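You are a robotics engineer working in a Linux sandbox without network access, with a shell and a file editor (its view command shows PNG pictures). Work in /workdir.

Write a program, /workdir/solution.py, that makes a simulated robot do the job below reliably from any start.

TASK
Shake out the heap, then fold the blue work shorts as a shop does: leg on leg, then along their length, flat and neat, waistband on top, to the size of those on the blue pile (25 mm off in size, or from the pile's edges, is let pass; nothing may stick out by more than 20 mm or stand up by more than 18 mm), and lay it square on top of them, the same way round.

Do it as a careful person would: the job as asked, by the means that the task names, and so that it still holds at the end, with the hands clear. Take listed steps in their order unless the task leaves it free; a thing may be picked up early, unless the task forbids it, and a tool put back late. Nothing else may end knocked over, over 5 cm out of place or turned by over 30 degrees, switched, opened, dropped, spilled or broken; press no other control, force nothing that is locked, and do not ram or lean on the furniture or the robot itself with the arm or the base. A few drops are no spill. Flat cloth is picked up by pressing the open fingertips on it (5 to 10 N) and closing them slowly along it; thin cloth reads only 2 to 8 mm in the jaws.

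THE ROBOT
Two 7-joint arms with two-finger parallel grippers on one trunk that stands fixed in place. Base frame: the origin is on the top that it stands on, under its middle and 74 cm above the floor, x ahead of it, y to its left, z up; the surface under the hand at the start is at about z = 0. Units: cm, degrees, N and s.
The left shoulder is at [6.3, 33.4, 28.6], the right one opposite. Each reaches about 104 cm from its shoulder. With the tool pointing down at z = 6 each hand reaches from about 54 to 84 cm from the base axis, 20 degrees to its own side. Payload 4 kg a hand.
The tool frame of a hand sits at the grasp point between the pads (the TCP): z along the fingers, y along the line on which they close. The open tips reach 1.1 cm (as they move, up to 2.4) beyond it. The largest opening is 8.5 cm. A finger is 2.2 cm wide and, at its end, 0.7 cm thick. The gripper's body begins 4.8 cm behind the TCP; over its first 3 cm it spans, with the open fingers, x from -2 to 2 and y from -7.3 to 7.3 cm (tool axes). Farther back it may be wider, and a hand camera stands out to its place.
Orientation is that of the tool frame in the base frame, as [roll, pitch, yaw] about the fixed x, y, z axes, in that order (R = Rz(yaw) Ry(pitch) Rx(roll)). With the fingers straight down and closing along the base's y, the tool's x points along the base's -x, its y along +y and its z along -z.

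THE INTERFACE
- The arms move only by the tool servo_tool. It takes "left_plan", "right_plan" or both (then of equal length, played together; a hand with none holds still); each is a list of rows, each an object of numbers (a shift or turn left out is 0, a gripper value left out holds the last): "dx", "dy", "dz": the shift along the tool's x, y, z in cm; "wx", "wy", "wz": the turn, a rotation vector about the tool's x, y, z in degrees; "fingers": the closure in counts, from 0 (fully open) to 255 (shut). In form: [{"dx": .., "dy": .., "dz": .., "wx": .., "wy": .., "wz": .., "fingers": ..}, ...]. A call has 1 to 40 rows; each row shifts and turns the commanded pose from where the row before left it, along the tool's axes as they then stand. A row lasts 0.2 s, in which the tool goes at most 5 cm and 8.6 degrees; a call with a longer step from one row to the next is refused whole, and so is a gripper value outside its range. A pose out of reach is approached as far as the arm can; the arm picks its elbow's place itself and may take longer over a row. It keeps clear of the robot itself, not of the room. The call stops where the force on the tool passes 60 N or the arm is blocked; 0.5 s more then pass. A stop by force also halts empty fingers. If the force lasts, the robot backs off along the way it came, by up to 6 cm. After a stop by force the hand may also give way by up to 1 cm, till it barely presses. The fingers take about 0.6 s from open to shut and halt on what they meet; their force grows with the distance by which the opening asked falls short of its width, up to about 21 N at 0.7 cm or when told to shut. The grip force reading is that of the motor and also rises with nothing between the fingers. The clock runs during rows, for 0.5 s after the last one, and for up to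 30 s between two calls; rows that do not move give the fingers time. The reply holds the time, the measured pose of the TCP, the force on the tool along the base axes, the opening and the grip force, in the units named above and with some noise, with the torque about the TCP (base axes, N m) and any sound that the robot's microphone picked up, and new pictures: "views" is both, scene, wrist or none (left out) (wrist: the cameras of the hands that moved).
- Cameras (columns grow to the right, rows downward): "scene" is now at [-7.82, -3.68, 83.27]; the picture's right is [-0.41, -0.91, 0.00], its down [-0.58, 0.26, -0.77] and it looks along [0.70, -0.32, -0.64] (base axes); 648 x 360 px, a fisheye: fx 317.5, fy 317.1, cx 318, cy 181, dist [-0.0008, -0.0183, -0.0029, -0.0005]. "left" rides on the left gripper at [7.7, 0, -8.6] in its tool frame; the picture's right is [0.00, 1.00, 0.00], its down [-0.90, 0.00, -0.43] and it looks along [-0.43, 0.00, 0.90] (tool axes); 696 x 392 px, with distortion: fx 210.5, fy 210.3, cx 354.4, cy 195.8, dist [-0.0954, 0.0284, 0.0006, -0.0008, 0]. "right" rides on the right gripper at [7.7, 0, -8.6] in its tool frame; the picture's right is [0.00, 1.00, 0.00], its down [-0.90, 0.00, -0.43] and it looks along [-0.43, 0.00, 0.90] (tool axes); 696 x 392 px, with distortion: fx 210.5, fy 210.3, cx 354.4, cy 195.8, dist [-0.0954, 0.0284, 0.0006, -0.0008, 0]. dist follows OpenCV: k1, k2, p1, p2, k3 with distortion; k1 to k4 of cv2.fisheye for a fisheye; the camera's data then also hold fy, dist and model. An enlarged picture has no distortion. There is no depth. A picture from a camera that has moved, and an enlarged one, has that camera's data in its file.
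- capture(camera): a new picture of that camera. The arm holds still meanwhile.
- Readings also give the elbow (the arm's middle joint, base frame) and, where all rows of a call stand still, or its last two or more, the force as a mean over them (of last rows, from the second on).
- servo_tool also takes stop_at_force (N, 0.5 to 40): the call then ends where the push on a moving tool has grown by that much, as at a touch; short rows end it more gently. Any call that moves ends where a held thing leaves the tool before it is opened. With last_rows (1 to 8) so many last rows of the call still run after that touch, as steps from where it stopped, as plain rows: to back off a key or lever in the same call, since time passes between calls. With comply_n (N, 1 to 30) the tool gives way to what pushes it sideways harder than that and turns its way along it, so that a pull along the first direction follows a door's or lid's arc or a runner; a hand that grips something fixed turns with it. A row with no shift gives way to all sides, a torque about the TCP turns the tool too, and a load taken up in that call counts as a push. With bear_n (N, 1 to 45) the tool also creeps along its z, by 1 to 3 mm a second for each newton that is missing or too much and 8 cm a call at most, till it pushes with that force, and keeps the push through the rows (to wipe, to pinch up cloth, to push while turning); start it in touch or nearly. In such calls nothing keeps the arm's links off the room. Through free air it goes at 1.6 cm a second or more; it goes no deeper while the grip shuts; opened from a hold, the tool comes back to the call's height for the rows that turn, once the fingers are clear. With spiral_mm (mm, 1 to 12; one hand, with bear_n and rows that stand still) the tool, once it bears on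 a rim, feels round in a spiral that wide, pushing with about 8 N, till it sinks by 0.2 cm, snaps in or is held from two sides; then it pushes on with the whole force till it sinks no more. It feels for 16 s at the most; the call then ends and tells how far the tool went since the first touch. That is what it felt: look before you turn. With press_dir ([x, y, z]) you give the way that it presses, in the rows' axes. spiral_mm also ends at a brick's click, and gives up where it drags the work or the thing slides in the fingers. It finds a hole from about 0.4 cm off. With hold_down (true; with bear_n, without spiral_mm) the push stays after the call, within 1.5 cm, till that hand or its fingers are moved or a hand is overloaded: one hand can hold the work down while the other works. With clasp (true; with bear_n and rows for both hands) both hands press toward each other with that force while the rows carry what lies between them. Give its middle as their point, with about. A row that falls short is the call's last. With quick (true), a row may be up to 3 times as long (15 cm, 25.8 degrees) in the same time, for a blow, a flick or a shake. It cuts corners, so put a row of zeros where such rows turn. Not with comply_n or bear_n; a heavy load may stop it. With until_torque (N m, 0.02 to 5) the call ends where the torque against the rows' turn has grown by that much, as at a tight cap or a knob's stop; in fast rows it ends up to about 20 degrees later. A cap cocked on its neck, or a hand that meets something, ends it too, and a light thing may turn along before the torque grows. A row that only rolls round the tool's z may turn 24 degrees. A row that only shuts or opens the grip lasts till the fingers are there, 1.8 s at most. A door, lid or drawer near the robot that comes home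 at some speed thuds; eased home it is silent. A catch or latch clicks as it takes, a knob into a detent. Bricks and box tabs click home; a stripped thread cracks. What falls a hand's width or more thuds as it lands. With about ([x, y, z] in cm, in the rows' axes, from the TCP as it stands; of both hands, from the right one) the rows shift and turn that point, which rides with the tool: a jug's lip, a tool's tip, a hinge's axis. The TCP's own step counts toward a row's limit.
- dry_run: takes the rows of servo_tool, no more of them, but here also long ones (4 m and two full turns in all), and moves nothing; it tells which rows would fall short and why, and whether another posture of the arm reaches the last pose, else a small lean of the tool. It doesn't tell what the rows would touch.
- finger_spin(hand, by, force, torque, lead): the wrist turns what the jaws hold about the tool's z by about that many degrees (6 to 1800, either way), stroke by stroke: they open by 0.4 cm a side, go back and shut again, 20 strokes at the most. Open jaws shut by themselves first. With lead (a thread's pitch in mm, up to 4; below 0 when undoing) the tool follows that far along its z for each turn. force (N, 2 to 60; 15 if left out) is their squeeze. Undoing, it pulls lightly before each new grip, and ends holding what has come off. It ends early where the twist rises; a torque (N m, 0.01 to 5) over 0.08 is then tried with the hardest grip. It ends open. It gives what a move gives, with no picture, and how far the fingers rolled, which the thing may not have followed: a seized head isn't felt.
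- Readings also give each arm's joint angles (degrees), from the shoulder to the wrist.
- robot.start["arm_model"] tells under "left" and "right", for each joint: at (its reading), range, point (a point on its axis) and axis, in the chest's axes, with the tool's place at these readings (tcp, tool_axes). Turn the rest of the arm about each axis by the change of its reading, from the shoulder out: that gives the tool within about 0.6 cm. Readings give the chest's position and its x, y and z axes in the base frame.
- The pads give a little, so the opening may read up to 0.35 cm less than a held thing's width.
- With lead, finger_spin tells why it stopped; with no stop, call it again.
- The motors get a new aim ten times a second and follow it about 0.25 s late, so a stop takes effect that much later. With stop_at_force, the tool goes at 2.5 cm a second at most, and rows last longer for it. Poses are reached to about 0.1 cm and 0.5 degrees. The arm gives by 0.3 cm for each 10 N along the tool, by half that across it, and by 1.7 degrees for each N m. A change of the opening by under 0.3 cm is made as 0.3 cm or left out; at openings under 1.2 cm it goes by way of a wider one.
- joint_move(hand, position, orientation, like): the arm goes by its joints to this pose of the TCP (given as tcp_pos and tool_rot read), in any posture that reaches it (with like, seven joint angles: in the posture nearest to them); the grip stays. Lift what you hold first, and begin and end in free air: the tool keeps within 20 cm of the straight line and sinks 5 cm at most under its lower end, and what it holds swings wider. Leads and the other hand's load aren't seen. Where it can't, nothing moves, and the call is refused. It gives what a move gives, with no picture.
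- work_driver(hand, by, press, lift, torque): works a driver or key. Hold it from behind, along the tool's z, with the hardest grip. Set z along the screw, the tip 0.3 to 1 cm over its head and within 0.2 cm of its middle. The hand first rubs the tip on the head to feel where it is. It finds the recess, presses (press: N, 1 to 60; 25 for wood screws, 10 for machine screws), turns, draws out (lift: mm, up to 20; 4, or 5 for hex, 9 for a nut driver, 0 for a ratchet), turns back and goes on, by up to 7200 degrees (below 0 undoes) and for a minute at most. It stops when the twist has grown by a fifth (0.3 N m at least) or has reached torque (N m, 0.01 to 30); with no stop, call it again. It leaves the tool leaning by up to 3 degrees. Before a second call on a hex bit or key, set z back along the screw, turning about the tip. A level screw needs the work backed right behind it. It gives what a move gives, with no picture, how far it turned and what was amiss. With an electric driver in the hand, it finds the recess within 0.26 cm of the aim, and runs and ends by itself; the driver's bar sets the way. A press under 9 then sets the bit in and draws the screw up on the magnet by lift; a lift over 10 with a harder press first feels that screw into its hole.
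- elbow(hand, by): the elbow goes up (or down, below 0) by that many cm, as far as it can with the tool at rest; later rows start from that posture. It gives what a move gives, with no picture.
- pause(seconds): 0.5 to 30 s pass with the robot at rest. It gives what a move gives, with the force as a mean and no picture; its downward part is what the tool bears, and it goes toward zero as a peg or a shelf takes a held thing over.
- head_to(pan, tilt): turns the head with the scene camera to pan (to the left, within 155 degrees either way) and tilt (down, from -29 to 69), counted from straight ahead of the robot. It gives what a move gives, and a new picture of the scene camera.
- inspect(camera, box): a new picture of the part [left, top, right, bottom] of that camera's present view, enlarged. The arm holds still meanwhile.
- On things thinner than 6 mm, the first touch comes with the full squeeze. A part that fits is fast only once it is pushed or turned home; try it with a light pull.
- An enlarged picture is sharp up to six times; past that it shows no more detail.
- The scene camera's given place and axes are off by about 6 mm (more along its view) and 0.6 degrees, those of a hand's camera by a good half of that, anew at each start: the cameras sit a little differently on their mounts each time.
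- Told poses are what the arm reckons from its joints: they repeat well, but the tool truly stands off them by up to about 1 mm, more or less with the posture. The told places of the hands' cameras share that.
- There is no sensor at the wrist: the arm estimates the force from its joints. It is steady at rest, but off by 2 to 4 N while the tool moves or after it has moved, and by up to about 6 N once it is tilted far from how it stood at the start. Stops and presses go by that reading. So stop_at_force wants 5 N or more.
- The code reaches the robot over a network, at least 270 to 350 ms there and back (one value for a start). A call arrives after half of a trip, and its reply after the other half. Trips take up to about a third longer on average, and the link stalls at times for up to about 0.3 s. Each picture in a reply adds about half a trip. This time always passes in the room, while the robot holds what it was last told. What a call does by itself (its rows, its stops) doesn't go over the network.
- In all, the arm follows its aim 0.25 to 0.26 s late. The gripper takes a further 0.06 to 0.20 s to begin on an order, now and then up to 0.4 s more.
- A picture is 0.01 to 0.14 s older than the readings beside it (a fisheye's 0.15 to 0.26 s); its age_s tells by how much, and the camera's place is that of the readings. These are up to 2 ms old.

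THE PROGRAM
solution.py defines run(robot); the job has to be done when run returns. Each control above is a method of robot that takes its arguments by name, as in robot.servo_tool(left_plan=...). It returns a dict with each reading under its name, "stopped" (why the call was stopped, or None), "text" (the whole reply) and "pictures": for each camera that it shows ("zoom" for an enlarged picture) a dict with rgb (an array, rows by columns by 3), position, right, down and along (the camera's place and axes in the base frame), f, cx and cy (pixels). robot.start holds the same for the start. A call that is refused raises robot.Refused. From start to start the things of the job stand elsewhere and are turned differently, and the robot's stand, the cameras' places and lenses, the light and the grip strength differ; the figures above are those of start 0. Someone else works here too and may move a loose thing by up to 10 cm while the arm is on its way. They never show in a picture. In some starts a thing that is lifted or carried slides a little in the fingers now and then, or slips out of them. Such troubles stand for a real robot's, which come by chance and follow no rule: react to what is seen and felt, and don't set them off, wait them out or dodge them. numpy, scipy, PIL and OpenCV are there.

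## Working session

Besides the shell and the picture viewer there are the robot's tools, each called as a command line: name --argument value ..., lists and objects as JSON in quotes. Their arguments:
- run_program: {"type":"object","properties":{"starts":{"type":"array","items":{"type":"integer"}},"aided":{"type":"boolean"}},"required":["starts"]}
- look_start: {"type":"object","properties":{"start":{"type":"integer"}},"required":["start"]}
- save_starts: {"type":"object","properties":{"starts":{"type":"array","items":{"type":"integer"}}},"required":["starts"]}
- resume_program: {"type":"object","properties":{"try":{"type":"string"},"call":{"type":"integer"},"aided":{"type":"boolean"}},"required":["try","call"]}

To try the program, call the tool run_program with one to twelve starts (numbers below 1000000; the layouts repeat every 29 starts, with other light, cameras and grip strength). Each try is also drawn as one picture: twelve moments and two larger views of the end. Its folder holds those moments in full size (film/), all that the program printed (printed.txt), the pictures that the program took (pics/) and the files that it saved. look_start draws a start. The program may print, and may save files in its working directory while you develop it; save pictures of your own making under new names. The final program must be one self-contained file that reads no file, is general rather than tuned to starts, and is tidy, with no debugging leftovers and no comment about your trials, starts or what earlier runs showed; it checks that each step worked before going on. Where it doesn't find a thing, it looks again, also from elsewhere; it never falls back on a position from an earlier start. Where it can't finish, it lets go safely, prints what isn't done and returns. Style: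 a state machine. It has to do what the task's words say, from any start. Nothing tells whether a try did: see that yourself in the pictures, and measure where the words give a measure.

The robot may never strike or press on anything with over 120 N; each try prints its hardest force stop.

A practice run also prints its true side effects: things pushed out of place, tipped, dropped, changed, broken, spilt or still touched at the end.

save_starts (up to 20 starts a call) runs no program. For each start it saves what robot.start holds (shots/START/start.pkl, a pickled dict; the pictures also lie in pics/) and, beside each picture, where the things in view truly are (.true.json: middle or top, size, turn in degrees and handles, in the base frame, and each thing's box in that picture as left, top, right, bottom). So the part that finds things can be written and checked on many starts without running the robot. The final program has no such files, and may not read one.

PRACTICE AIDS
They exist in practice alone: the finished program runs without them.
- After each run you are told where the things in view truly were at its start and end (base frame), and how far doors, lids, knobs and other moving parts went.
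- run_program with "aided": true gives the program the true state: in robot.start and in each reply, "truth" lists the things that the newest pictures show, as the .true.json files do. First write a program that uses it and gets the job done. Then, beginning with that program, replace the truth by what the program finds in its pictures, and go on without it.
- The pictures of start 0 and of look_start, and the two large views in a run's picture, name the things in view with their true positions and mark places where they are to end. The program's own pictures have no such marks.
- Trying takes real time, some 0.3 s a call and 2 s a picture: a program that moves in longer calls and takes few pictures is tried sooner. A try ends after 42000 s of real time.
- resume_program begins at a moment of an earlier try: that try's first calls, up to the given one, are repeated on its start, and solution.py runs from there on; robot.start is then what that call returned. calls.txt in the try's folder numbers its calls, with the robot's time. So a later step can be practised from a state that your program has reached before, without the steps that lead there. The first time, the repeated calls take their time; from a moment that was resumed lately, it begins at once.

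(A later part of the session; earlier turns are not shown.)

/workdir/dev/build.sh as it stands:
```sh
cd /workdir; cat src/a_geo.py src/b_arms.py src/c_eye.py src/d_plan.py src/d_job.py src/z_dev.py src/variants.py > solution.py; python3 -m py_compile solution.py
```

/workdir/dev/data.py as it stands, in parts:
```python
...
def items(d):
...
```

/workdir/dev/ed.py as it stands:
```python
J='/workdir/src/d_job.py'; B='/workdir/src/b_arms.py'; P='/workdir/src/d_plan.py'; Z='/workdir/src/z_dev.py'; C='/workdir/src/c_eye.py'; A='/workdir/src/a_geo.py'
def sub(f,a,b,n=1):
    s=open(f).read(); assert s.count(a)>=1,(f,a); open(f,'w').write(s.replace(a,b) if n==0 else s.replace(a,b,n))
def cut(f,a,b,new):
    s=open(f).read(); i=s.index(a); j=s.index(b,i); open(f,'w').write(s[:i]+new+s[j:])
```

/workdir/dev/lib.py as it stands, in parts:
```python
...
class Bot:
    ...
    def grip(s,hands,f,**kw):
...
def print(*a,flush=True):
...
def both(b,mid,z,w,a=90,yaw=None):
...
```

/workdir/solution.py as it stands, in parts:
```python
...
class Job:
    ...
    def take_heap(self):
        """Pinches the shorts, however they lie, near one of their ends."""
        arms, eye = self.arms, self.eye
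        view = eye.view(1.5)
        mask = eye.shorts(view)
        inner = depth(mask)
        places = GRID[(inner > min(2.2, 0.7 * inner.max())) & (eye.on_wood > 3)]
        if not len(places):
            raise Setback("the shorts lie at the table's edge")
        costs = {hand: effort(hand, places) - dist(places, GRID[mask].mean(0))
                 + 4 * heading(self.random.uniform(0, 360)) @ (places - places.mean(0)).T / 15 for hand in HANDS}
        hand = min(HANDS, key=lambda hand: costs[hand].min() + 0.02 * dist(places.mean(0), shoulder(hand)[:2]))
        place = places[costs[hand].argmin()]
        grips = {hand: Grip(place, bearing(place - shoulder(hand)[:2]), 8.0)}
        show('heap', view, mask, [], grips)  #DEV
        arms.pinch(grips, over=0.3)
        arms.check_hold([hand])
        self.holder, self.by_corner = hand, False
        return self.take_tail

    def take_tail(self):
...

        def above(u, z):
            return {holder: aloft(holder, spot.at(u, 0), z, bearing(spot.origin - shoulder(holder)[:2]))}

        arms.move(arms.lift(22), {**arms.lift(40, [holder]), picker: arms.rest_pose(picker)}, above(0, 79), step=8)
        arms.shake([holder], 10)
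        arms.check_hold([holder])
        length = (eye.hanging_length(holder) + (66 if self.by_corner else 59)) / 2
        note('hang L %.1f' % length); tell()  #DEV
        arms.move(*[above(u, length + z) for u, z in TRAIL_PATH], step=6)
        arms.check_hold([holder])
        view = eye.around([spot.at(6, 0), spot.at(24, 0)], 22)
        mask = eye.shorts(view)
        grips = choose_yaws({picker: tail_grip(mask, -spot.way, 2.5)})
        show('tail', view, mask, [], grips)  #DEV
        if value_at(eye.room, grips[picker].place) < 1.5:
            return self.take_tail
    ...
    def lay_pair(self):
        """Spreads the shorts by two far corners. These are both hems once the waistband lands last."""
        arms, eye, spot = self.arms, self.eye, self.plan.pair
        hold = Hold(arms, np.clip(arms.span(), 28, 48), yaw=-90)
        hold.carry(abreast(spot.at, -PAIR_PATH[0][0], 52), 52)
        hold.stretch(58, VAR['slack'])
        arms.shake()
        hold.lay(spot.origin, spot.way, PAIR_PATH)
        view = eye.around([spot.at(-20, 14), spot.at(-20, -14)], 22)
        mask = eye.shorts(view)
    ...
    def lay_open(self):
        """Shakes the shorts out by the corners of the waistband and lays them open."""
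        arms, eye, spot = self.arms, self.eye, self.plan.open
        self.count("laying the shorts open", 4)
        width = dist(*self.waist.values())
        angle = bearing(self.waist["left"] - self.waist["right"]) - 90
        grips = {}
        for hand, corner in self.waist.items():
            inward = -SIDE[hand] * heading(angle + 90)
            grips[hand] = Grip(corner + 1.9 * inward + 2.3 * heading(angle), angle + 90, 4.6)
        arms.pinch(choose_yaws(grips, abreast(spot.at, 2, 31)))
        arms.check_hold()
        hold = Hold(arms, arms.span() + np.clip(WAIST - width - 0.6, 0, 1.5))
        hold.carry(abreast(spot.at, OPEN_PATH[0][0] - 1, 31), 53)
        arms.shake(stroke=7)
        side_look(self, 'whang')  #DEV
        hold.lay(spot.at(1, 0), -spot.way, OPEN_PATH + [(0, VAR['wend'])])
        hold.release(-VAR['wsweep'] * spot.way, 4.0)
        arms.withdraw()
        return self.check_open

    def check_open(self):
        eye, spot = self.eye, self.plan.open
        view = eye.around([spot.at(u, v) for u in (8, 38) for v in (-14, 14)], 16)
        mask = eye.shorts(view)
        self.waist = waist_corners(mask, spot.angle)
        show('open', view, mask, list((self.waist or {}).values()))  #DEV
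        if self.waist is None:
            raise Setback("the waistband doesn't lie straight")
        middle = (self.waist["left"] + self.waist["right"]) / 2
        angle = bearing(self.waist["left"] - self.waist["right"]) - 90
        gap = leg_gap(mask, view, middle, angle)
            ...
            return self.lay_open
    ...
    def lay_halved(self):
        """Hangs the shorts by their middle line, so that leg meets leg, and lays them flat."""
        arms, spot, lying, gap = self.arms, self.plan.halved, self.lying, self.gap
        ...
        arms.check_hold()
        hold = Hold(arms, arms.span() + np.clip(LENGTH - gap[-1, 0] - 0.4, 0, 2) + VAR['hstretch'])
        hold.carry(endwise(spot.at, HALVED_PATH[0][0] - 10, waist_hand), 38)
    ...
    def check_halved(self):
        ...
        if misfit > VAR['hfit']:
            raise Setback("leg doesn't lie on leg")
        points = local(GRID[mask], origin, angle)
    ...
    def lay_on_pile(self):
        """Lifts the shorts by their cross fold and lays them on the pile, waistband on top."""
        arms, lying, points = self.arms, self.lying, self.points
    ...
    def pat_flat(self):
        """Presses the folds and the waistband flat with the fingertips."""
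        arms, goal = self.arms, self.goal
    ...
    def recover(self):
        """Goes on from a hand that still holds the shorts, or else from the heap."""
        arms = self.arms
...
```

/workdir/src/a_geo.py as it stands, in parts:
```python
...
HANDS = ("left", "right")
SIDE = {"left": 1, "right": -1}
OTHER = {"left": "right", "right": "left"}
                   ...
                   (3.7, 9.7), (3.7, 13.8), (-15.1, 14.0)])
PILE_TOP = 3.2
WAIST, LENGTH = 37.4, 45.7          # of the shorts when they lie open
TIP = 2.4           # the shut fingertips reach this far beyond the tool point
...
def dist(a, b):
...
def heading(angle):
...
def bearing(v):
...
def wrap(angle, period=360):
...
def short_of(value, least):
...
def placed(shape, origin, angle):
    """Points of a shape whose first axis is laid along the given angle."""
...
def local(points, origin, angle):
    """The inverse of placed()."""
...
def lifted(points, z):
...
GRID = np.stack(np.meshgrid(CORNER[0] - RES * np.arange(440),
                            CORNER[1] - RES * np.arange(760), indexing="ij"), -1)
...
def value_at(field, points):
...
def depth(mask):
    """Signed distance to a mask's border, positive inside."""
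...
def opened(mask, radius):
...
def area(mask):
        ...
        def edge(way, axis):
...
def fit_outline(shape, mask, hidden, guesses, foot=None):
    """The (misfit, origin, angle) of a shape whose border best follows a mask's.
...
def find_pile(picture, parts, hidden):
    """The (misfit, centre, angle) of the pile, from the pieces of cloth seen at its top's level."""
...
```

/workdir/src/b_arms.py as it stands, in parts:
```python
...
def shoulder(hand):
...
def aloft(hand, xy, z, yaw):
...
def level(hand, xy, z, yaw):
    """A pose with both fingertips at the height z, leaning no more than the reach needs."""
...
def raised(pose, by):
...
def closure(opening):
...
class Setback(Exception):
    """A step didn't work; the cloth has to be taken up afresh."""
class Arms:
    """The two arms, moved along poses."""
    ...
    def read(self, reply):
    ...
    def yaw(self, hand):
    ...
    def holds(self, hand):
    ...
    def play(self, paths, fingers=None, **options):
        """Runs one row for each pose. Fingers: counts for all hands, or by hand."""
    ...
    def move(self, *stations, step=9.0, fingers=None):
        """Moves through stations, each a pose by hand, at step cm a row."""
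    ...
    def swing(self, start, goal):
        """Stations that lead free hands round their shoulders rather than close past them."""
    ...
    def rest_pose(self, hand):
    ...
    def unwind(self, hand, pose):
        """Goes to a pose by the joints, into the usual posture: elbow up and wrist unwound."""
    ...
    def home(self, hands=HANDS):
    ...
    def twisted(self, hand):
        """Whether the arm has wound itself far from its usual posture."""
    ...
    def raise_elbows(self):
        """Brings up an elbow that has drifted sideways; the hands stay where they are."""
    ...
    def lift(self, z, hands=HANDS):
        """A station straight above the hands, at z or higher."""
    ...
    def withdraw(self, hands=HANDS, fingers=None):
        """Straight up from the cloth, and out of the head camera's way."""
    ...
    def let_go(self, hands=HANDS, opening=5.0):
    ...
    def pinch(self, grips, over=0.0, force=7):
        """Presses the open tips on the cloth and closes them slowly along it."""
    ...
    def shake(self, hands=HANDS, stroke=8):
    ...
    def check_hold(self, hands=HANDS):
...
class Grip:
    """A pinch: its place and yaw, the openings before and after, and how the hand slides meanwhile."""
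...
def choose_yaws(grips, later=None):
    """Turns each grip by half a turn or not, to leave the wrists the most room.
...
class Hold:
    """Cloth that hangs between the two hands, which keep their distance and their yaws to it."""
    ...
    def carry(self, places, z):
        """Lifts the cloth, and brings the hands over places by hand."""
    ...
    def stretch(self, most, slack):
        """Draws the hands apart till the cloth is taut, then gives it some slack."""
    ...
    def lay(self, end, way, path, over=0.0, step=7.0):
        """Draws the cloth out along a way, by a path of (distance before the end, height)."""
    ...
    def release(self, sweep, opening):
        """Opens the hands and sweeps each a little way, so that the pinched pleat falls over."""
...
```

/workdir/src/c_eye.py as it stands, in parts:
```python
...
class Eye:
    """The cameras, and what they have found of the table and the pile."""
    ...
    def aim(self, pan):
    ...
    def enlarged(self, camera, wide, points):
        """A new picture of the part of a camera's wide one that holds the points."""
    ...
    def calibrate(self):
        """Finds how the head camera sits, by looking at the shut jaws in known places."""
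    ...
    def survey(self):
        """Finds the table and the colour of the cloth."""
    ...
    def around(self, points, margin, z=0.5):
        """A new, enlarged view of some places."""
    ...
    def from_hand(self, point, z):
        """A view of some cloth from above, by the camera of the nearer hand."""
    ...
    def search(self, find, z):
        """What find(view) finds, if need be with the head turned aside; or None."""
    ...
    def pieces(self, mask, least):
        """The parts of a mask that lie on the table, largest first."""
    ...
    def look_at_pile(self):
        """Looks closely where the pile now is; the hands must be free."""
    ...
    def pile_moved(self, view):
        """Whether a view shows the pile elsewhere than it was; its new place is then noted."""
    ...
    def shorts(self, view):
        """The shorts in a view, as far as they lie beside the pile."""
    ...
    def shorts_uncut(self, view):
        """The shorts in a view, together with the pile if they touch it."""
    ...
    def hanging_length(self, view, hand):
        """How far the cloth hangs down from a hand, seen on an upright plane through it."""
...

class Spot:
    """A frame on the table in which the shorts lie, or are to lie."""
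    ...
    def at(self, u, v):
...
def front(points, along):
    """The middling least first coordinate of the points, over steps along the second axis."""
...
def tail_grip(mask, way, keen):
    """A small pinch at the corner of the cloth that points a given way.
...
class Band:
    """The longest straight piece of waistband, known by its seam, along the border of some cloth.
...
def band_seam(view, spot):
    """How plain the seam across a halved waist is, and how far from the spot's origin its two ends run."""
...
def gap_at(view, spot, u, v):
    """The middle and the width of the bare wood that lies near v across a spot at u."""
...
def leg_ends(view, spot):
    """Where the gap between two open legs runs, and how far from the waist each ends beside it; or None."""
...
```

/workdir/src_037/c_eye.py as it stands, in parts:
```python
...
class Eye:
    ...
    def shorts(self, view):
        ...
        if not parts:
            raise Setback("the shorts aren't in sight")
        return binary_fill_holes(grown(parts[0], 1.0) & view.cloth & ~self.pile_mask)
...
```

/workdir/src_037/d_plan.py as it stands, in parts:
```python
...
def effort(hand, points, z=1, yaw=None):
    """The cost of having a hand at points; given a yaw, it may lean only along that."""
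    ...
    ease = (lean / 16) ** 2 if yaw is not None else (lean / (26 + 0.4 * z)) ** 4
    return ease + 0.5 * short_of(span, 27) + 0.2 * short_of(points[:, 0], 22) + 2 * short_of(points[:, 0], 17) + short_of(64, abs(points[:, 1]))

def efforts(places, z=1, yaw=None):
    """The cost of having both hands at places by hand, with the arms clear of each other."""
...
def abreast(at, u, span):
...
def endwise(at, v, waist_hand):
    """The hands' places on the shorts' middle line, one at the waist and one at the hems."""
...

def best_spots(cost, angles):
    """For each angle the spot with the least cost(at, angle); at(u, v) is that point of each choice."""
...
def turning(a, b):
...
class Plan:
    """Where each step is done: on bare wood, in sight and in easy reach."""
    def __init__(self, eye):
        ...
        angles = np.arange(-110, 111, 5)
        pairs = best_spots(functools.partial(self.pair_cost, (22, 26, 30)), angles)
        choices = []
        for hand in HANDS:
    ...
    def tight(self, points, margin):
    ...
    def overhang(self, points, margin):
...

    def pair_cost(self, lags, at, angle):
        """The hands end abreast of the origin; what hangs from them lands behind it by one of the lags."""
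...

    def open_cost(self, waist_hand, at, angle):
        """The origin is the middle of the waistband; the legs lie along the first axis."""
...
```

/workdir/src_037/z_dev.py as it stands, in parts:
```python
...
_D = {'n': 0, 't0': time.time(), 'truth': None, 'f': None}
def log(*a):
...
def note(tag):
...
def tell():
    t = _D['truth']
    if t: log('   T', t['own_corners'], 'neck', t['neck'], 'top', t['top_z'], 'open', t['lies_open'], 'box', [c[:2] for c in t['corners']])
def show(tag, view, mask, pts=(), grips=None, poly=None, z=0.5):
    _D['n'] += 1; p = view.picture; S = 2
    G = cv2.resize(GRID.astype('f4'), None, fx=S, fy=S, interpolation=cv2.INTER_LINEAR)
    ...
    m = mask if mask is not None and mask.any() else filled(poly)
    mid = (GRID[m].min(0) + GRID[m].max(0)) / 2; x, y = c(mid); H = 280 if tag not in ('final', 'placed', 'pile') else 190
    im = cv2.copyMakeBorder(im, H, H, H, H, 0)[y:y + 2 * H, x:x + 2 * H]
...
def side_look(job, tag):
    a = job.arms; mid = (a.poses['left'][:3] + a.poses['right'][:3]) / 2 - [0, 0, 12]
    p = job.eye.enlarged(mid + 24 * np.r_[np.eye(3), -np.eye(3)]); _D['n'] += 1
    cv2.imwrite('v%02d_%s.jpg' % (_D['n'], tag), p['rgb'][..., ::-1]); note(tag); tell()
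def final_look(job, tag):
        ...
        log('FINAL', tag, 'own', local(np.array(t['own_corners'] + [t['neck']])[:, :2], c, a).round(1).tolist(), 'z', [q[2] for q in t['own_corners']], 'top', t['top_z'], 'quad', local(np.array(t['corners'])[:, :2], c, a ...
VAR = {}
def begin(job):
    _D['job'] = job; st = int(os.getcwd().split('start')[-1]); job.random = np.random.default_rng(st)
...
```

```bash
cd /workdir && cat > /tmp/e2.py <<'EOF'
exec(open('/workdir/dev/ed.py').read())
cut(P,"class Spot:","def best_spots","")
cut(P,"        pairs = best_spots(","        choices = []",'''        band = [(-lag, v) for lag in (28, 32, 36) for v in (-19, -9, 0, 9, 19)]
        pairs = best_spots(functools.partial(self.pair_cost, band), angles)
''')
cut(P,"    def pair_cost(","    def open_cost(",'''    def pair_cost(self, marks, at, angle):
        """The hands end abreast of the origin; what hangs from them lands behind it, on the marks."""
        lands = 8 * sum(self.tight(at(u, v), 4.5) for u, v in marks) / len(marks)
        lag = -np.mean(marks, axis=0)[0]
        regrips = sum(efforts({hand: at(-34, 12 * SIDE[hand]), OTHER[hand]: at(0, -26 * SIDE[hand])})
                      for hand in HANDS)
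        return (lands + sum(0.3 * self.overhang(at(0, v), -4) for v in (-26, 26)) + self.overhang(at(0, 0), 5)
                + efforts(abreast(at, 0, 52), 10) + efforts(abreast(at, -PAIR_PATH[0][0], 52), 50)
                + efforts(abreast(at, -lag, 33), 1, angle) + 0.3 * regrips)

    def pair_for(self, marks):
        """The best spot for cloth that is known to land on these marks."""
        spot = min(best_spots(functools.partial(self.pair_cost, marks), np.arange(-70, 71, 10)),
                   key=lambda spot: spot.cost + turning(spot.angle, self.open.angle))
        log('pair', np.round(np.mean(marks, 0)), spot.origin, spot.angle, round(spot.cost, 1))  #DEV
        return spot

''')
sub(P,'''    return ease + 0.5 * short_of(span, 27) + 0.2 * short_of(points[:, 0], 22) + 2 * short_of(points[:, 0], 17) + short_of(64, abs(points[:, 1]))''',
'''    x, y = points.T
    return ease + 0.5 * short_of(span, 27) + 0.2 * short_of(x, 22) + 2 * short_of(x, 17) + short_of(64, abs(y))''')
EOF
python3 /tmp/e2.py
cat > src/d_job.py <<'EOF'


# ---------------------------------------------------------------- the job

# Trailing the shorts from one hand: its way along, and the height of their lowest corner if it hung free.
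TRAIL_PATH = [(0, 3), (14, -1), (30, -8), (45, -17), (55, -27)]

# Ways of laying hanging cloth: the hands' distance before the end, and their height.
PAIR_PATH = [(44, 44), (31, 38), (19, 29), (8, 19), (0, 11)]
OPEN_PATH = [(48, 46), (34, 40), (23, 30), (6, 7), (0, 1.5)]
HALVED_PATH = [(33, 28), (20, 22.5), (9, 13.5), (4.5, 5.5), (0, 1.3)]
FOLD_PATH = [(35, 27), (28, 22.5), (21, 17.5), (13, 12.5), (4, 5), (0, 1.8)]
PAIR_SPANS = (52, 44, 36)

# The shorts, leg on leg: first axis from the waist to the hems, second axis from
# the middle fold to the side seams.
HALVED = np.array([(0, 0), (0, 18.5), (4, 18.5), (26, 26.3), (45.5, 29), (45.5, 3), (26, 0)])
CROSS_FOLD = 26.6       # from the waist
FOLDED_WIDTH = 30.4

TIME_LIMIT = 720        # s; after that the shorts aren't shaken out again
FULL_ROUND = 220        # s, about, from the heap to the pile
MOST_SETBACKS = 12


class Job:
    """The states of the job. Each does one step or checks one, and names the next."""

    def __init__(self, robot):
        self.arms = Arms(robot)
        self.eye = Eye(robot, self.arms)
        self.random = np.random.default_rng(0)
        self.plan = None
        self.undone = "the shorts aren't folded"

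    def time_for(self, seconds):
        return self.arms.reply["time"] + seconds < VAR['limit']

    def look_round(self):
        """Finds the table and the pile, and chooses where to work."""
        arms, eye = self.arms, self.eye
        arms.home()
        eye.aim(0)
        eye.calibrate()
        arms.withdraw(fingers=0)
        eye.survey()
        eye.find_pile()
        self.plan = Plan(eye)
        return self.take_heap

    # -------------------------------------------------------- shaking out

    def take_heap(self):
        """Pinches the shorts, however they lie, near one of their ends."""
        arms, eye = self.arms, self.eye
        mask = eye.search(eye.shorts_in, 1.5)
        if mask is None:
            raise Setback("the shorts aren't in sight")
        inner = depth(mask)
        places = GRID[(inner > min(2.2, 0.7 * inner.max())) & (eye.on_wood > 2)]
        if not len(places):
            raise Setback("the shorts lie at the table's edge")
        offsets = places - GRID[mask].mean(0)
        merit = np.hypot(*offsets.T) + 0.27 * offsets @ heading(self.random.uniform(0, 360))
        costs = {hand: effort(hand, places) - merit for hand in HANDS}
        hand = min(HANDS, key=lambda hand: costs[hand].min() + 0.02 * dist(places.mean(0), shoulder(hand)[:2]))
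        place = places[costs[hand].argmin()]
        note('heap %s %s area %d' % (hand, place, area(mask)))  #DEV
        arms.pinch({hand: Grip(place, bearing(place - shoulder(hand)[:2]), 8.0)}, over=0.3)
        return self.held_by(hand)

    def held_by(self, hand):
        """Starts a round of shaking out from one hand."""
        self.arms.check_hold([hand])
        self.holder, self.tails = hand, 0
        return self.shake_out

    def over_tail(self, u, z):
        return {self.holder: aloft(self.holder, self.plan.tail[self.holder].at(u, 0), z, self.tail_yaw)}

    def shake_out(self):
        """Shakes the shorts from one hand, and sees how far down they hang."""
        arms, eye, holder = self.arms, self.eye, self.holder
        if not self.time_for(0):
            return self.give_up
        spot, other = self.plan.tail[holder], OTHER[holder]
        self.tail_yaw = bearing(spot.origin - shoulder(holder)[:2]) + SIDE[holder] * self.random.uniform(0, 60)
        arms.move(arms.lift(22), {**arms.lift(40, [holder]), other: arms.rest_pose(other)},
                  self.over_tail(0, 79), step=8)
        arms.shake([holder], 10)
        arms.check_hold([holder])
        view = eye.view(PILE_TOP)
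        if eye.pile_moved(view):
            self.plan = Plan(eye)
            return self.shake_out
        self.length = eye.hanging_length(view, holder)
        note('hang L %.1f' % self.length); tell()  #DEV
        return self.take_tail

    def take_tail(self):
        """Trails the shorts over the table, and pinches their lowest corner with the other hand."""
        arms, eye, holder = self.arms, self.eye, self.holder
        picker, spot = OTHER[holder], self.plan.tail[holder]
        length = (self.length + (66 if self.tails else 59)) / 2
        arms.move(*[self.over_tail(u, length + z) for u, z in TRAIL_PATH], step=6)
        arms.check_hold([holder])
        view = eye.around([spot.at(6, 0), spot.at(24, 0)], 22)
        mask = eye.shorts(view)
        grips = choose_yaws({picker: tail_grip(mask, -spot.way, 2.5)})
        show('tail', view, mask, [], grips)  #DEV
        if value_at(eye.room, grips[picker].place) < 1.5:
            return self.shake_out
        arms.pinch(grips)
        if not arms.holds(picker):
            return self.shake_out
        self.tails += 1
        if self.length > VAR['long'] or self.tails > 2:
            self.pickers = [picker]
            return self.held_by_both()
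        arms.move(arms.lift(12, [picker]))
        arms.let_go([holder])
        self.holder = picker
        return self.shake_out

    def held_by_both(self):
        """Starts the tries at spreading the shorts with a new pair of grips."""
        self.pair_spot, self.spans, self.shifted = self.plan.pair, list(PAIR_SPANS), False
        return self.lay_pair

    def lay_pair(self):
        """Spreads the shorts by two far corners. These are both hems once the waistband lands last."""
        arms, spot, span = self.arms, self.pair_spot, self.spans[0]
        if not self.time_for(0):
            return self.give_up
        hold = Hold(arms, np.clip(arms.span(), 28, min(span, 44)), yaw=-90)
        hold.carry(abreast(spot.at, -PAIR_PATH[0][0], span), 54)
        hold.stretch(span + 2, 2)
        arms.shake()
        hold.lay(spot.origin, spot.way, PAIR_PATH)
        return self.check_pair

    def check_pair(self):
        """Looks for the waistband where the cloth landed last."""
        arms, eye, spot = self.arms, self.eye, self.pair_spot
        view = eye.around([spot.at(-24, 14), spot.at(-24, -14)], 24)
        near_hands = spot.local(GRID)[..., 0] > -10
        band = self.band = Band(view, eye.shorts_uncut(view), eye.pile_mask | near_hands, spot.angle)
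        self.apex = tail_grip(eye.shorts(view), -spot.way, 5)
        show('pair', view, eye.shorts_uncut(view), list(band.corners.values()), {'left': self.apex})  #DEV
        found = band.length > 16 and abs(wrap(band.angle - spot.angle)) < 30
        marks = band.middle + np.outer(np.arange(-2, 3), 10 * heading(band.angle + 90)) if found else [self.apex.place]
        free = eye.free(list(band.corners.values())) if band.whole or found else value_at(eye.room, marks[0]) > 2
        if band.whole and free:
            arms.let_go()
            self.open_lays = 0
            return self.lay_open
        if not free and not self.shifted:
            self.pair_spot, self.shifted = self.plan.pair_for(spot.local(marks) - (1.5, 0)), True
            return self.lay_pair
        if found and len(self.spans) > 1:
            self.spans.pop(0)
            self.pair_spot = self.plan.pair_for(spot.local(marks) - (3, 0))
            return self.lay_pair
        return self.take_apex

    def take_apex(self):
        """One hand gives up its corner for the one that landed farthest behind."""
        arms, place = self.arms, self.apex.place
        hands = sorted(HANDS, key=lambda hand: (self.pickers[-2:] == [hand] * 2, dist(place, arms.xy(hand))))
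        able = [hand for hand in hands if efforts({hand: place[None], OTHER[hand]: arms.xy(OTHER[hand])[None]}) < 10]
        log('apex', hands, able)  #DEV
        if not able or len(self.pickers) > 4 or value_at(self.eye.room, place) < 2:
            return self.recover
        arms.let_go(able[:1])
        arms.pinch(choose_yaws({able[0]: self.apex}))
        arms.check_hold()
        self.pickers.append(able[0])
        return self.held_by_both()

    def lay_open(self):
        """Shakes the shorts out by the corners of the waistband and lays them open."""
        arms, spot, band = self.arms, self.plan.open, self.band
        self.open_lays += 1
        waist = Spot(band.middle, band.angle)
        grips = {hand: Grip(waist.at(2.3, SIDE[hand] * (band.width / 2 - 1.9)), band.angle + 90, 4.6)
                 for hand in HANDS}
        arms.pinch(choose_yaws(grips, abreast(spot.at, 2, 31)))
        arms.check_hold()
        hold = Hold(arms, arms.span() + np.clip(WAIST - band.width - 0.6, 0, 1.5))
        hold.carry(abreast(spot.at, OPEN_PATH[0][0] - 1, 31), 53)
        arms.shake(stroke=7)
        side_look(self, 'whang')  #DEV
        hold.lay(spot.at(1, 0), -spot.way, OPEN_PATH)
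        hold.release(-VAR['wsweep'] * spot.way, 4.0)
        arms.withdraw()
        return self.check_open

    def check_open(self):
        """The waistband must lie straight, and both legs drawn out to their length."""
        eye, spot = self.eye, self.plan.open
        view = eye.around([spot.at(u, v) for u in (8, 38) for v in (-14, 14)], 16)
        mask = eye.shorts_uncut(view)
        band = self.band = Band(view, mask, eye.pile_mask, spot.angle)
        show('open', view, mask, list(band.corners.values()))  #DEV
        if not band.whole and not band.cornered:
            raise Setback("the waistband doesn't lie straight")
        waist = Spot(band.middle, band.angle)
        self.lying = Spot(waist.at(front(waist.local(GRID[mask]), np.arange(-3, 3.1, 0.5)), 0), band.angle)
        middle, ends = leg_ends(view, self.lying) or (0, [0, 0])
        log('NOTE ends', round(middle, 1), ends)  #DEV
        leeway = 0.5 * (self.open_lays - 1)
        if band.whole and min(ends) > LENGTH - 3.1 - leeway and np.ptp(ends) < 2.3 + leeway:
            self.hem, self.strokes = (min(np.mean(ends), min(ends) + 0.5) - 3.1, middle), 0
            return self.check_gap(view)
        if self.open_lays > 3:
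            raise Setback("the legs don't lie straight")
        return self.lay_open

    # -------------------------------------------------------- folding

    def check_gap(self, view):
        """The legs must lie so close that one open hand takes both."""
        u, v = self.hem
        v, self.gap = gap_at(view, self.lying, u, v)
        self.hem = u, v
        log('NOTE gap %.1f at %.1f %.1f' % (self.gap, u, v))  #DEV
        if self.gap < 4.3 or self.strokes > 1:
            return self.lay_halved
        rows = [(row, *gap_at(view, self.lying, row, v)) for row in np.arange(u, 29, -0.5)]
        self.stroke = min(rows, key=lambda row: abs(row[2] - 6.0))
        return self.close_gap

    def close_gap(self):
        """Strokes the legs towards each other."""
        arms, lying, (u, v, gap) = self.arms, self.lying, self.stroke
        hand = OTHER[self.plan.waist_hand]
        self.strokes += 1
        stroke = Grip(lying.at(u, v), lying.angle, 8.5, rest=max(2.5, 9.2 - gap))
        arms.pinch(choose_yaws({hand: stroke}), force=6)
        arms.withdraw([hand], fingers=closure(stroke.rest + 0.7))
        view = self.eye.around([lying.at(36, 0)], 20)
        show('gap', view, view.cloth)  #DEV
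        return self.check_gap(view)

    def lay_halved(self):
        """Hangs the shorts by their middle line, so that leg meets leg, and lays them flat."""
        arms, spot, lying, waist_hand = self.arms, self.plan.halved, self.lying, self.plan.waist_hand
        grips = {waist_hand: Grip(lying.at(2.0, 0), lying.angle, 4.5),
                 OTHER[waist_hand]: Grip(lying.at(*self.hem), lying.angle, np.clip(self.gap + 4.2, 5.5, 8.5))}
        arms.pinch(choose_yaws(grips, endwise(spot.at, 0, waist_hand)))
        arms.check_hold()
        hold = Hold(arms, arms.span() + VAR['hstretch'])
        hold.carry(endwise(spot.at, HALVED_PATH[0][0] - 10, waist_hand), 38)
        arms.shake(stroke=7)
        side_look(self, 'hhang')  #DEV
        way = heading(spot.angle - 90)
        hold.lay(spot.at(LENGTH / 2 - 0.5, 2), way, HALVED_PATH)
        hold.release(4.5 * way, 3.5)
        arms.withdraw()
        return self.check_halved

    def check_halved(self):
        """The outline must be that of one leg, with the waistband square across its end."""
        eye, spot = self.eye, self.plan.halved
        view = eye.around(placed(HALVED, spot.origin, spot.angle), 9)
        mask = eye.shorts(view)
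        misfit, origin, angle = fit_outline(HALVED, mask, view.covered | eye.pile_mask,
                                            [np.r_[spot.origin, spot.angle]])
        points = local(GRID[mask], origin, angle)
        corner = front(points, np.arange(3, 16, 0.5)), front(points[:, ::-1], np.arange(3, 26, 0.5))
        self.lying, self.points = Spot(placed(corner, origin, angle), angle), points - corner
        plain, *seam = band_seam(view, self.lying)
        log('NOTE halved %.3f' % misfit, origin.round(1), round(angle, 1), 'area', round(area(mask)), 'seam', np.round([plain, *seam], 3))  #DEV
        show('halved', view, mask, [], None, placed(HALVED, origin, angle))  #DEV
        neat = misfit < VAR['hfit'] and plain > 0.03 and np.ptp(seam) < VAR['hseam']
        if misfit > 0.25 or not neat and self.time_for(FULL_ROUND):
            raise Setback("leg doesn't lie on leg")
        eye.look_at_pile()
        return self.lay_on_pile

    def lay_on_pile(self):
        """Lifts the shorts by their cross fold and lays them on the pile, waistband on top."""
        arms, lying, points = self.arms, self.lying, self.points
        line = points[abs(points[:, 0] - CROSS_FOLD) < 1.2, 1]
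        ends = {"left": np.percentile(line, 99.5), "right": np.percentile(line, 0.5)}
        outward = points @ (0.3, 1)
        hem = points[outward > np.percentile(outward, 99.8)].mean(0)
        skew = np.clip((FOLDED_WIDTH - hem[1]) / (2 * max(hem[0] - CROSS_FOLD, 8)), -0.03, 0.07)
        marks = {hand: (CROSS_FOLD + skew * (v - 13), v - VAR['finset'] * SIDE[hand]) for hand, v in ends.items()}
        log('fold', np.round(list(ends.values()), 1), hem.round(1), skew.round(3))  #DEV
        centre, angle = self.eye.pile
        self.goal = Spot(placed((-FOLDED_WIDTH / 2, 13.7), centre, angle), angle - 90)
        places = {hand: self.goal.at(u - VAR['fback'], v) for hand, (u, v) in marks.items()}
        grips = {hand: Grip(lying.at(*mark), lying.angle + 90 - np.degrees(skew), VAR['fopen'])
                 for hand, mark in marks.items()}
        arms.pinch(choose_yaws(grips, places), over=0.4, force=9)
        arms.check_hold()
        hold = Hold(arms, arms.span() + 0.2)
        way = heading(bearing(places["left"] - places["right"]) - 90)
        hold.carry({hand: place - FOLD_PATH[0][0] * way for hand, place in places.items()}, 37)
        arms.shake(stroke=6)
        side_look(self, 'fhang')  #DEV
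        hold.lay((places["left"] + places["right"]) / 2, way, FOLD_PATH, PILE_TOP)
        hold.release(VAR['fsweep'] * way, 3.5)
        self.undone = "the shorts don't lie neatly on the pile"
        arms.withdraw(); final_look(self, 'placed')  #DEV
        return self.pat_flat

    def pat_flat(self):
        """Presses the folds and the waistband flat with the fingertips."""
        arms, goal = self.arms, self.goal
        rounds = [{"left": (CROSS_FOLD - 1.5, 23), "right": (CROSS_FOLD - 1.5, 4)},
                  {"left": (CROSS_FOLD - 1.5, 14)},
                  {"left": (12, 25), "right": (13, 3.5)},
                  {"left": (2.5, 15)}, {"right": (2.5, 3)}]
        for marks in rounds:
            grips = choose_yaws({hand: Grip(goal.at(*mark), goal.angle, 3.5) for hand, mark in marks.items()})
            low = {hand: level(hand, grip.place, PILE_TOP + VAR['pat'], grip.yaw) for hand, grip in grips.items()}
            above = {hand: raised(pose, 6) for hand, pose in low.items()}
            for hand, (u, v) in marks.items():
                above.setdefault(OTHER[hand], aloft(OTHER[hand], goal.at(u, v - 22 * SIDE[hand]), 14, goal.angle))
            start = arms.lift(10)
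            arms.move(start, *arms.swing(start, above), low, low, low, above, step=7, fingers=closure(3.5))
            top_look(self, marks)  #DEV
        arms.withdraw()
        return self.check_done

    def check_done(self):
        """Nothing may stick out over the pile, and the waistband must lie on top along its edge."""
        eye, (centre, angle) = self.eye, self.eye.pile
        view = eye.from_hand(centre, PILE_TOP + 1)
        mask = eye.pieces(opened(view.cloth, 0.5), 300)
        points = local(GRID[mask[0]], centre, angle) if mask else np.full((1, 2), 99.0)
        low, high = points.min(0), points.max(0)
        plain, *seam = band_seam(view, self.goal)
        log('NOTE done', low.round(1), high.round(1), 'seam', np.round([plain, *seam], 3))  #DEV
        show('done', view, mask[0] if mask else None, poly=placed([(-15.85, -13.9), (15.85, -13.9), (15.85, 13.9), (-15.85, 13.9)], centre, angle), z=4.2)  #DEV
        final_look(self, 'final')  #DEV
        inside = np.all(np.maximum(-low, high) < np.array(PILE_SIZE) / 2 + 1.9)
        if inside and plain > 0.03 and 1.8 < min(seam) and max(seam) < 7 and np.ptp(seam) < 2.2:
            self.undone = None
            return None
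        return self.take_back if self.time_for(FULL_ROUND) else self.give_up

    # -------------------------------------------------------- setbacks

    def take_back(self):
        """Takes badly folded shorts off the pile again, by the waistband or else by the cross fold."""
        arms = self.arms
        for mark in ((3, 4), (CROSS_FOLD - 5, 8), (CROSS_FOLD - 5, 18)):
            place = self.goal.at(*mark)
            hand = min(HANDS, key=lambda hand: effort(hand, place[None]))
            arms.pinch(choose_yaws({hand: Grip(place, self.goal.angle + 90, 5.0)}), over=PILE_TOP + 0.3)
            if arms.holds(hand):
                self.undone = "the shorts aren't folded"
                return self.held_by(hand)
            arms.withdraw([hand], fingers=closure(4))
        return self.give_up

    def single_hold(self):
        """Leaves the shorts to one hand at most and clears the other away. Returns the holder or None."""
        arms = self.arms
        holder = min((hand for hand in HANDS if arms.holds(hand)), key=arms.width, default=None)
        free = [hand for hand in HANDS if hand != holder]
        arms.let_go(free)
        arms.play({hand: [raised(arms.poses[hand], z) for z in (4, 8, 12)] for hand in free})
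        arms.home(free)
        if holder is not None and arms.twisted(holder):
            xy = arms.xy(holder)
            arms.unwind(holder, aloft(holder, xy, 40, bearing(xy - shoulder(holder)[:2])))
        return holder

    def recover(self):
        """Goes on from a hand that still holds the shorts, or else from the heap."""
        if self.plan is None:
            return self.look_round
        holder = self.single_hold()
        if not self.time_for(0):
            return self.give_up
        return self.take_heap if holder is None else self.held_by(holder)

    def give_up(self):
        """Lays down what a hand still holds, on bare wood, and clears the hands away."""
        arms = self.arms
        if self.plan is not None and any(arms.holds(hand) for hand in HANDS):
            self.holder = self.single_hold()
            self.tail_yaw = arms.yaw(self.holder)
            arms.move(arms.lift(40, [self.holder]), self.over_tail(0, 70), self.over_tail(14, 35),
                      self.over_tail(14, 10), step=6)
        arms.let_go()
        arms.withdraw()
        return None


def run(robot):
    job = Job(robot)
    begin(job)  #DEV
    state, setbacks = job.look_round, 0
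    while state is not None and setbacks < MOST_SETBACKS + 3:
        try:
            log('==', state.__name__)  #DEV
            job.arms.raise_elbows()
            state = state()
        except (Setback, robot.Refused) as setback:
            print("Setback:", setback)
            log('SETBACK', setback); note('setback')  #DEV
            setbacks += 1
            state = job.recover if setbacks < MOST_SETBACKS else job.give_up
        if state == job.give_up and VAR['quit']: return  #DEV
    if state is not None:
        job.arms.let_go()
    print("Not done: " + job.undone if job.undone else "The shorts lie folded on the pile.")
EOF
cat > /tmp/e3.py <<'EOF'
exec(open('/workdir/dev/ed.py').read())
sub(A,"PILE_TOP = 3.2\n","PILE_SIZE, PILE_TOP = (31.7, 27.8), 3.2\n")
sub(Z,"job.eye.enlarged(mid +","job.eye.enlarged('scene', job.eye.wide, mid +")
sub(Z,"('final', 'placed', 'pile')","('final', 'placed', 'pile', 'done')")
sub(Z,"VAR = {}\n",'''def top_look(job, marks):
    job.eye.enlarged('scene', job.eye.wide, lifted(job.eye.pile[0] + [[-20, -20], [20, 20], [20, -20], [-20, 20]], 3))
    if _D['truth']: log('PAT', list(marks.values()), _D['truth']['top_z'])
VAR = {}
''')
sub(Z,"    t = _D['truth']\n    if t:\n        log('FINAL'","    t = _D['truth']\n    c, a = _D.get('pile') or (c, a)\n    if t:\n        log('FINAL'")
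EOF
python3 /tmp/e3.py
cat > src/variants.py <<'EOF'
BASE = dict(limit=420, quit=1, long=51, wsweep=1.5, hstretch=0.8, hfit=0.14, hseam=2.2, fopen=5.2, finset=2.5, fback=1.5, fsweep=0.0, pat=0.7)
VARIANTS = {'*': BASE}
EOF
sh dev/build.sh; python3 - <<'EOF'
import json,glob
f=sorted(glob.glob('/workdir/shots/*/pics/*scene.true.json'))[0]; print(open(f).read()[:2500])
EOF
```

```text
{"time_s": 0.0, "things": [{"name": "blue work shorts", "centre": [46.5, -47.0, 3.2], "corners": [[41.2, -62.8, 4.3], [57.0, -43.8, 1.5], [47.2, -31.5, 1.0], [31.4, -50.2, 1.7]], "top_z": 9.5, "own_corners": [[45.5, -40.8, 0.1], [39.6, -50.2, 0.1], [36.8, -49.9, 2.6], [42.6, -37.7, 0.5]], "lies_open": 0.19, "neck": [40.1, -52.7, 4.5], "box": [324, 214, 416, 276]}, {"name": "folded blue work shorts", "centre": [67.9, -14.3, 2.4], "size": [31.7, 27.8, 1.6], "yaw": 57.0, "tilt": 0, "foot_top_z": [1.6, 3.2], "box": [210, 197, 306, 267]}, {"name": "folded blue work shorts", "centre": [69.0, -15.6, 0.8], "size": [31.7, 27.8, 1.6], "yaw": 54.0, "tilt": 0, "foot_top_z": [-0.3, 1.8], "box": [223, 207, 308, 269]}]}
```

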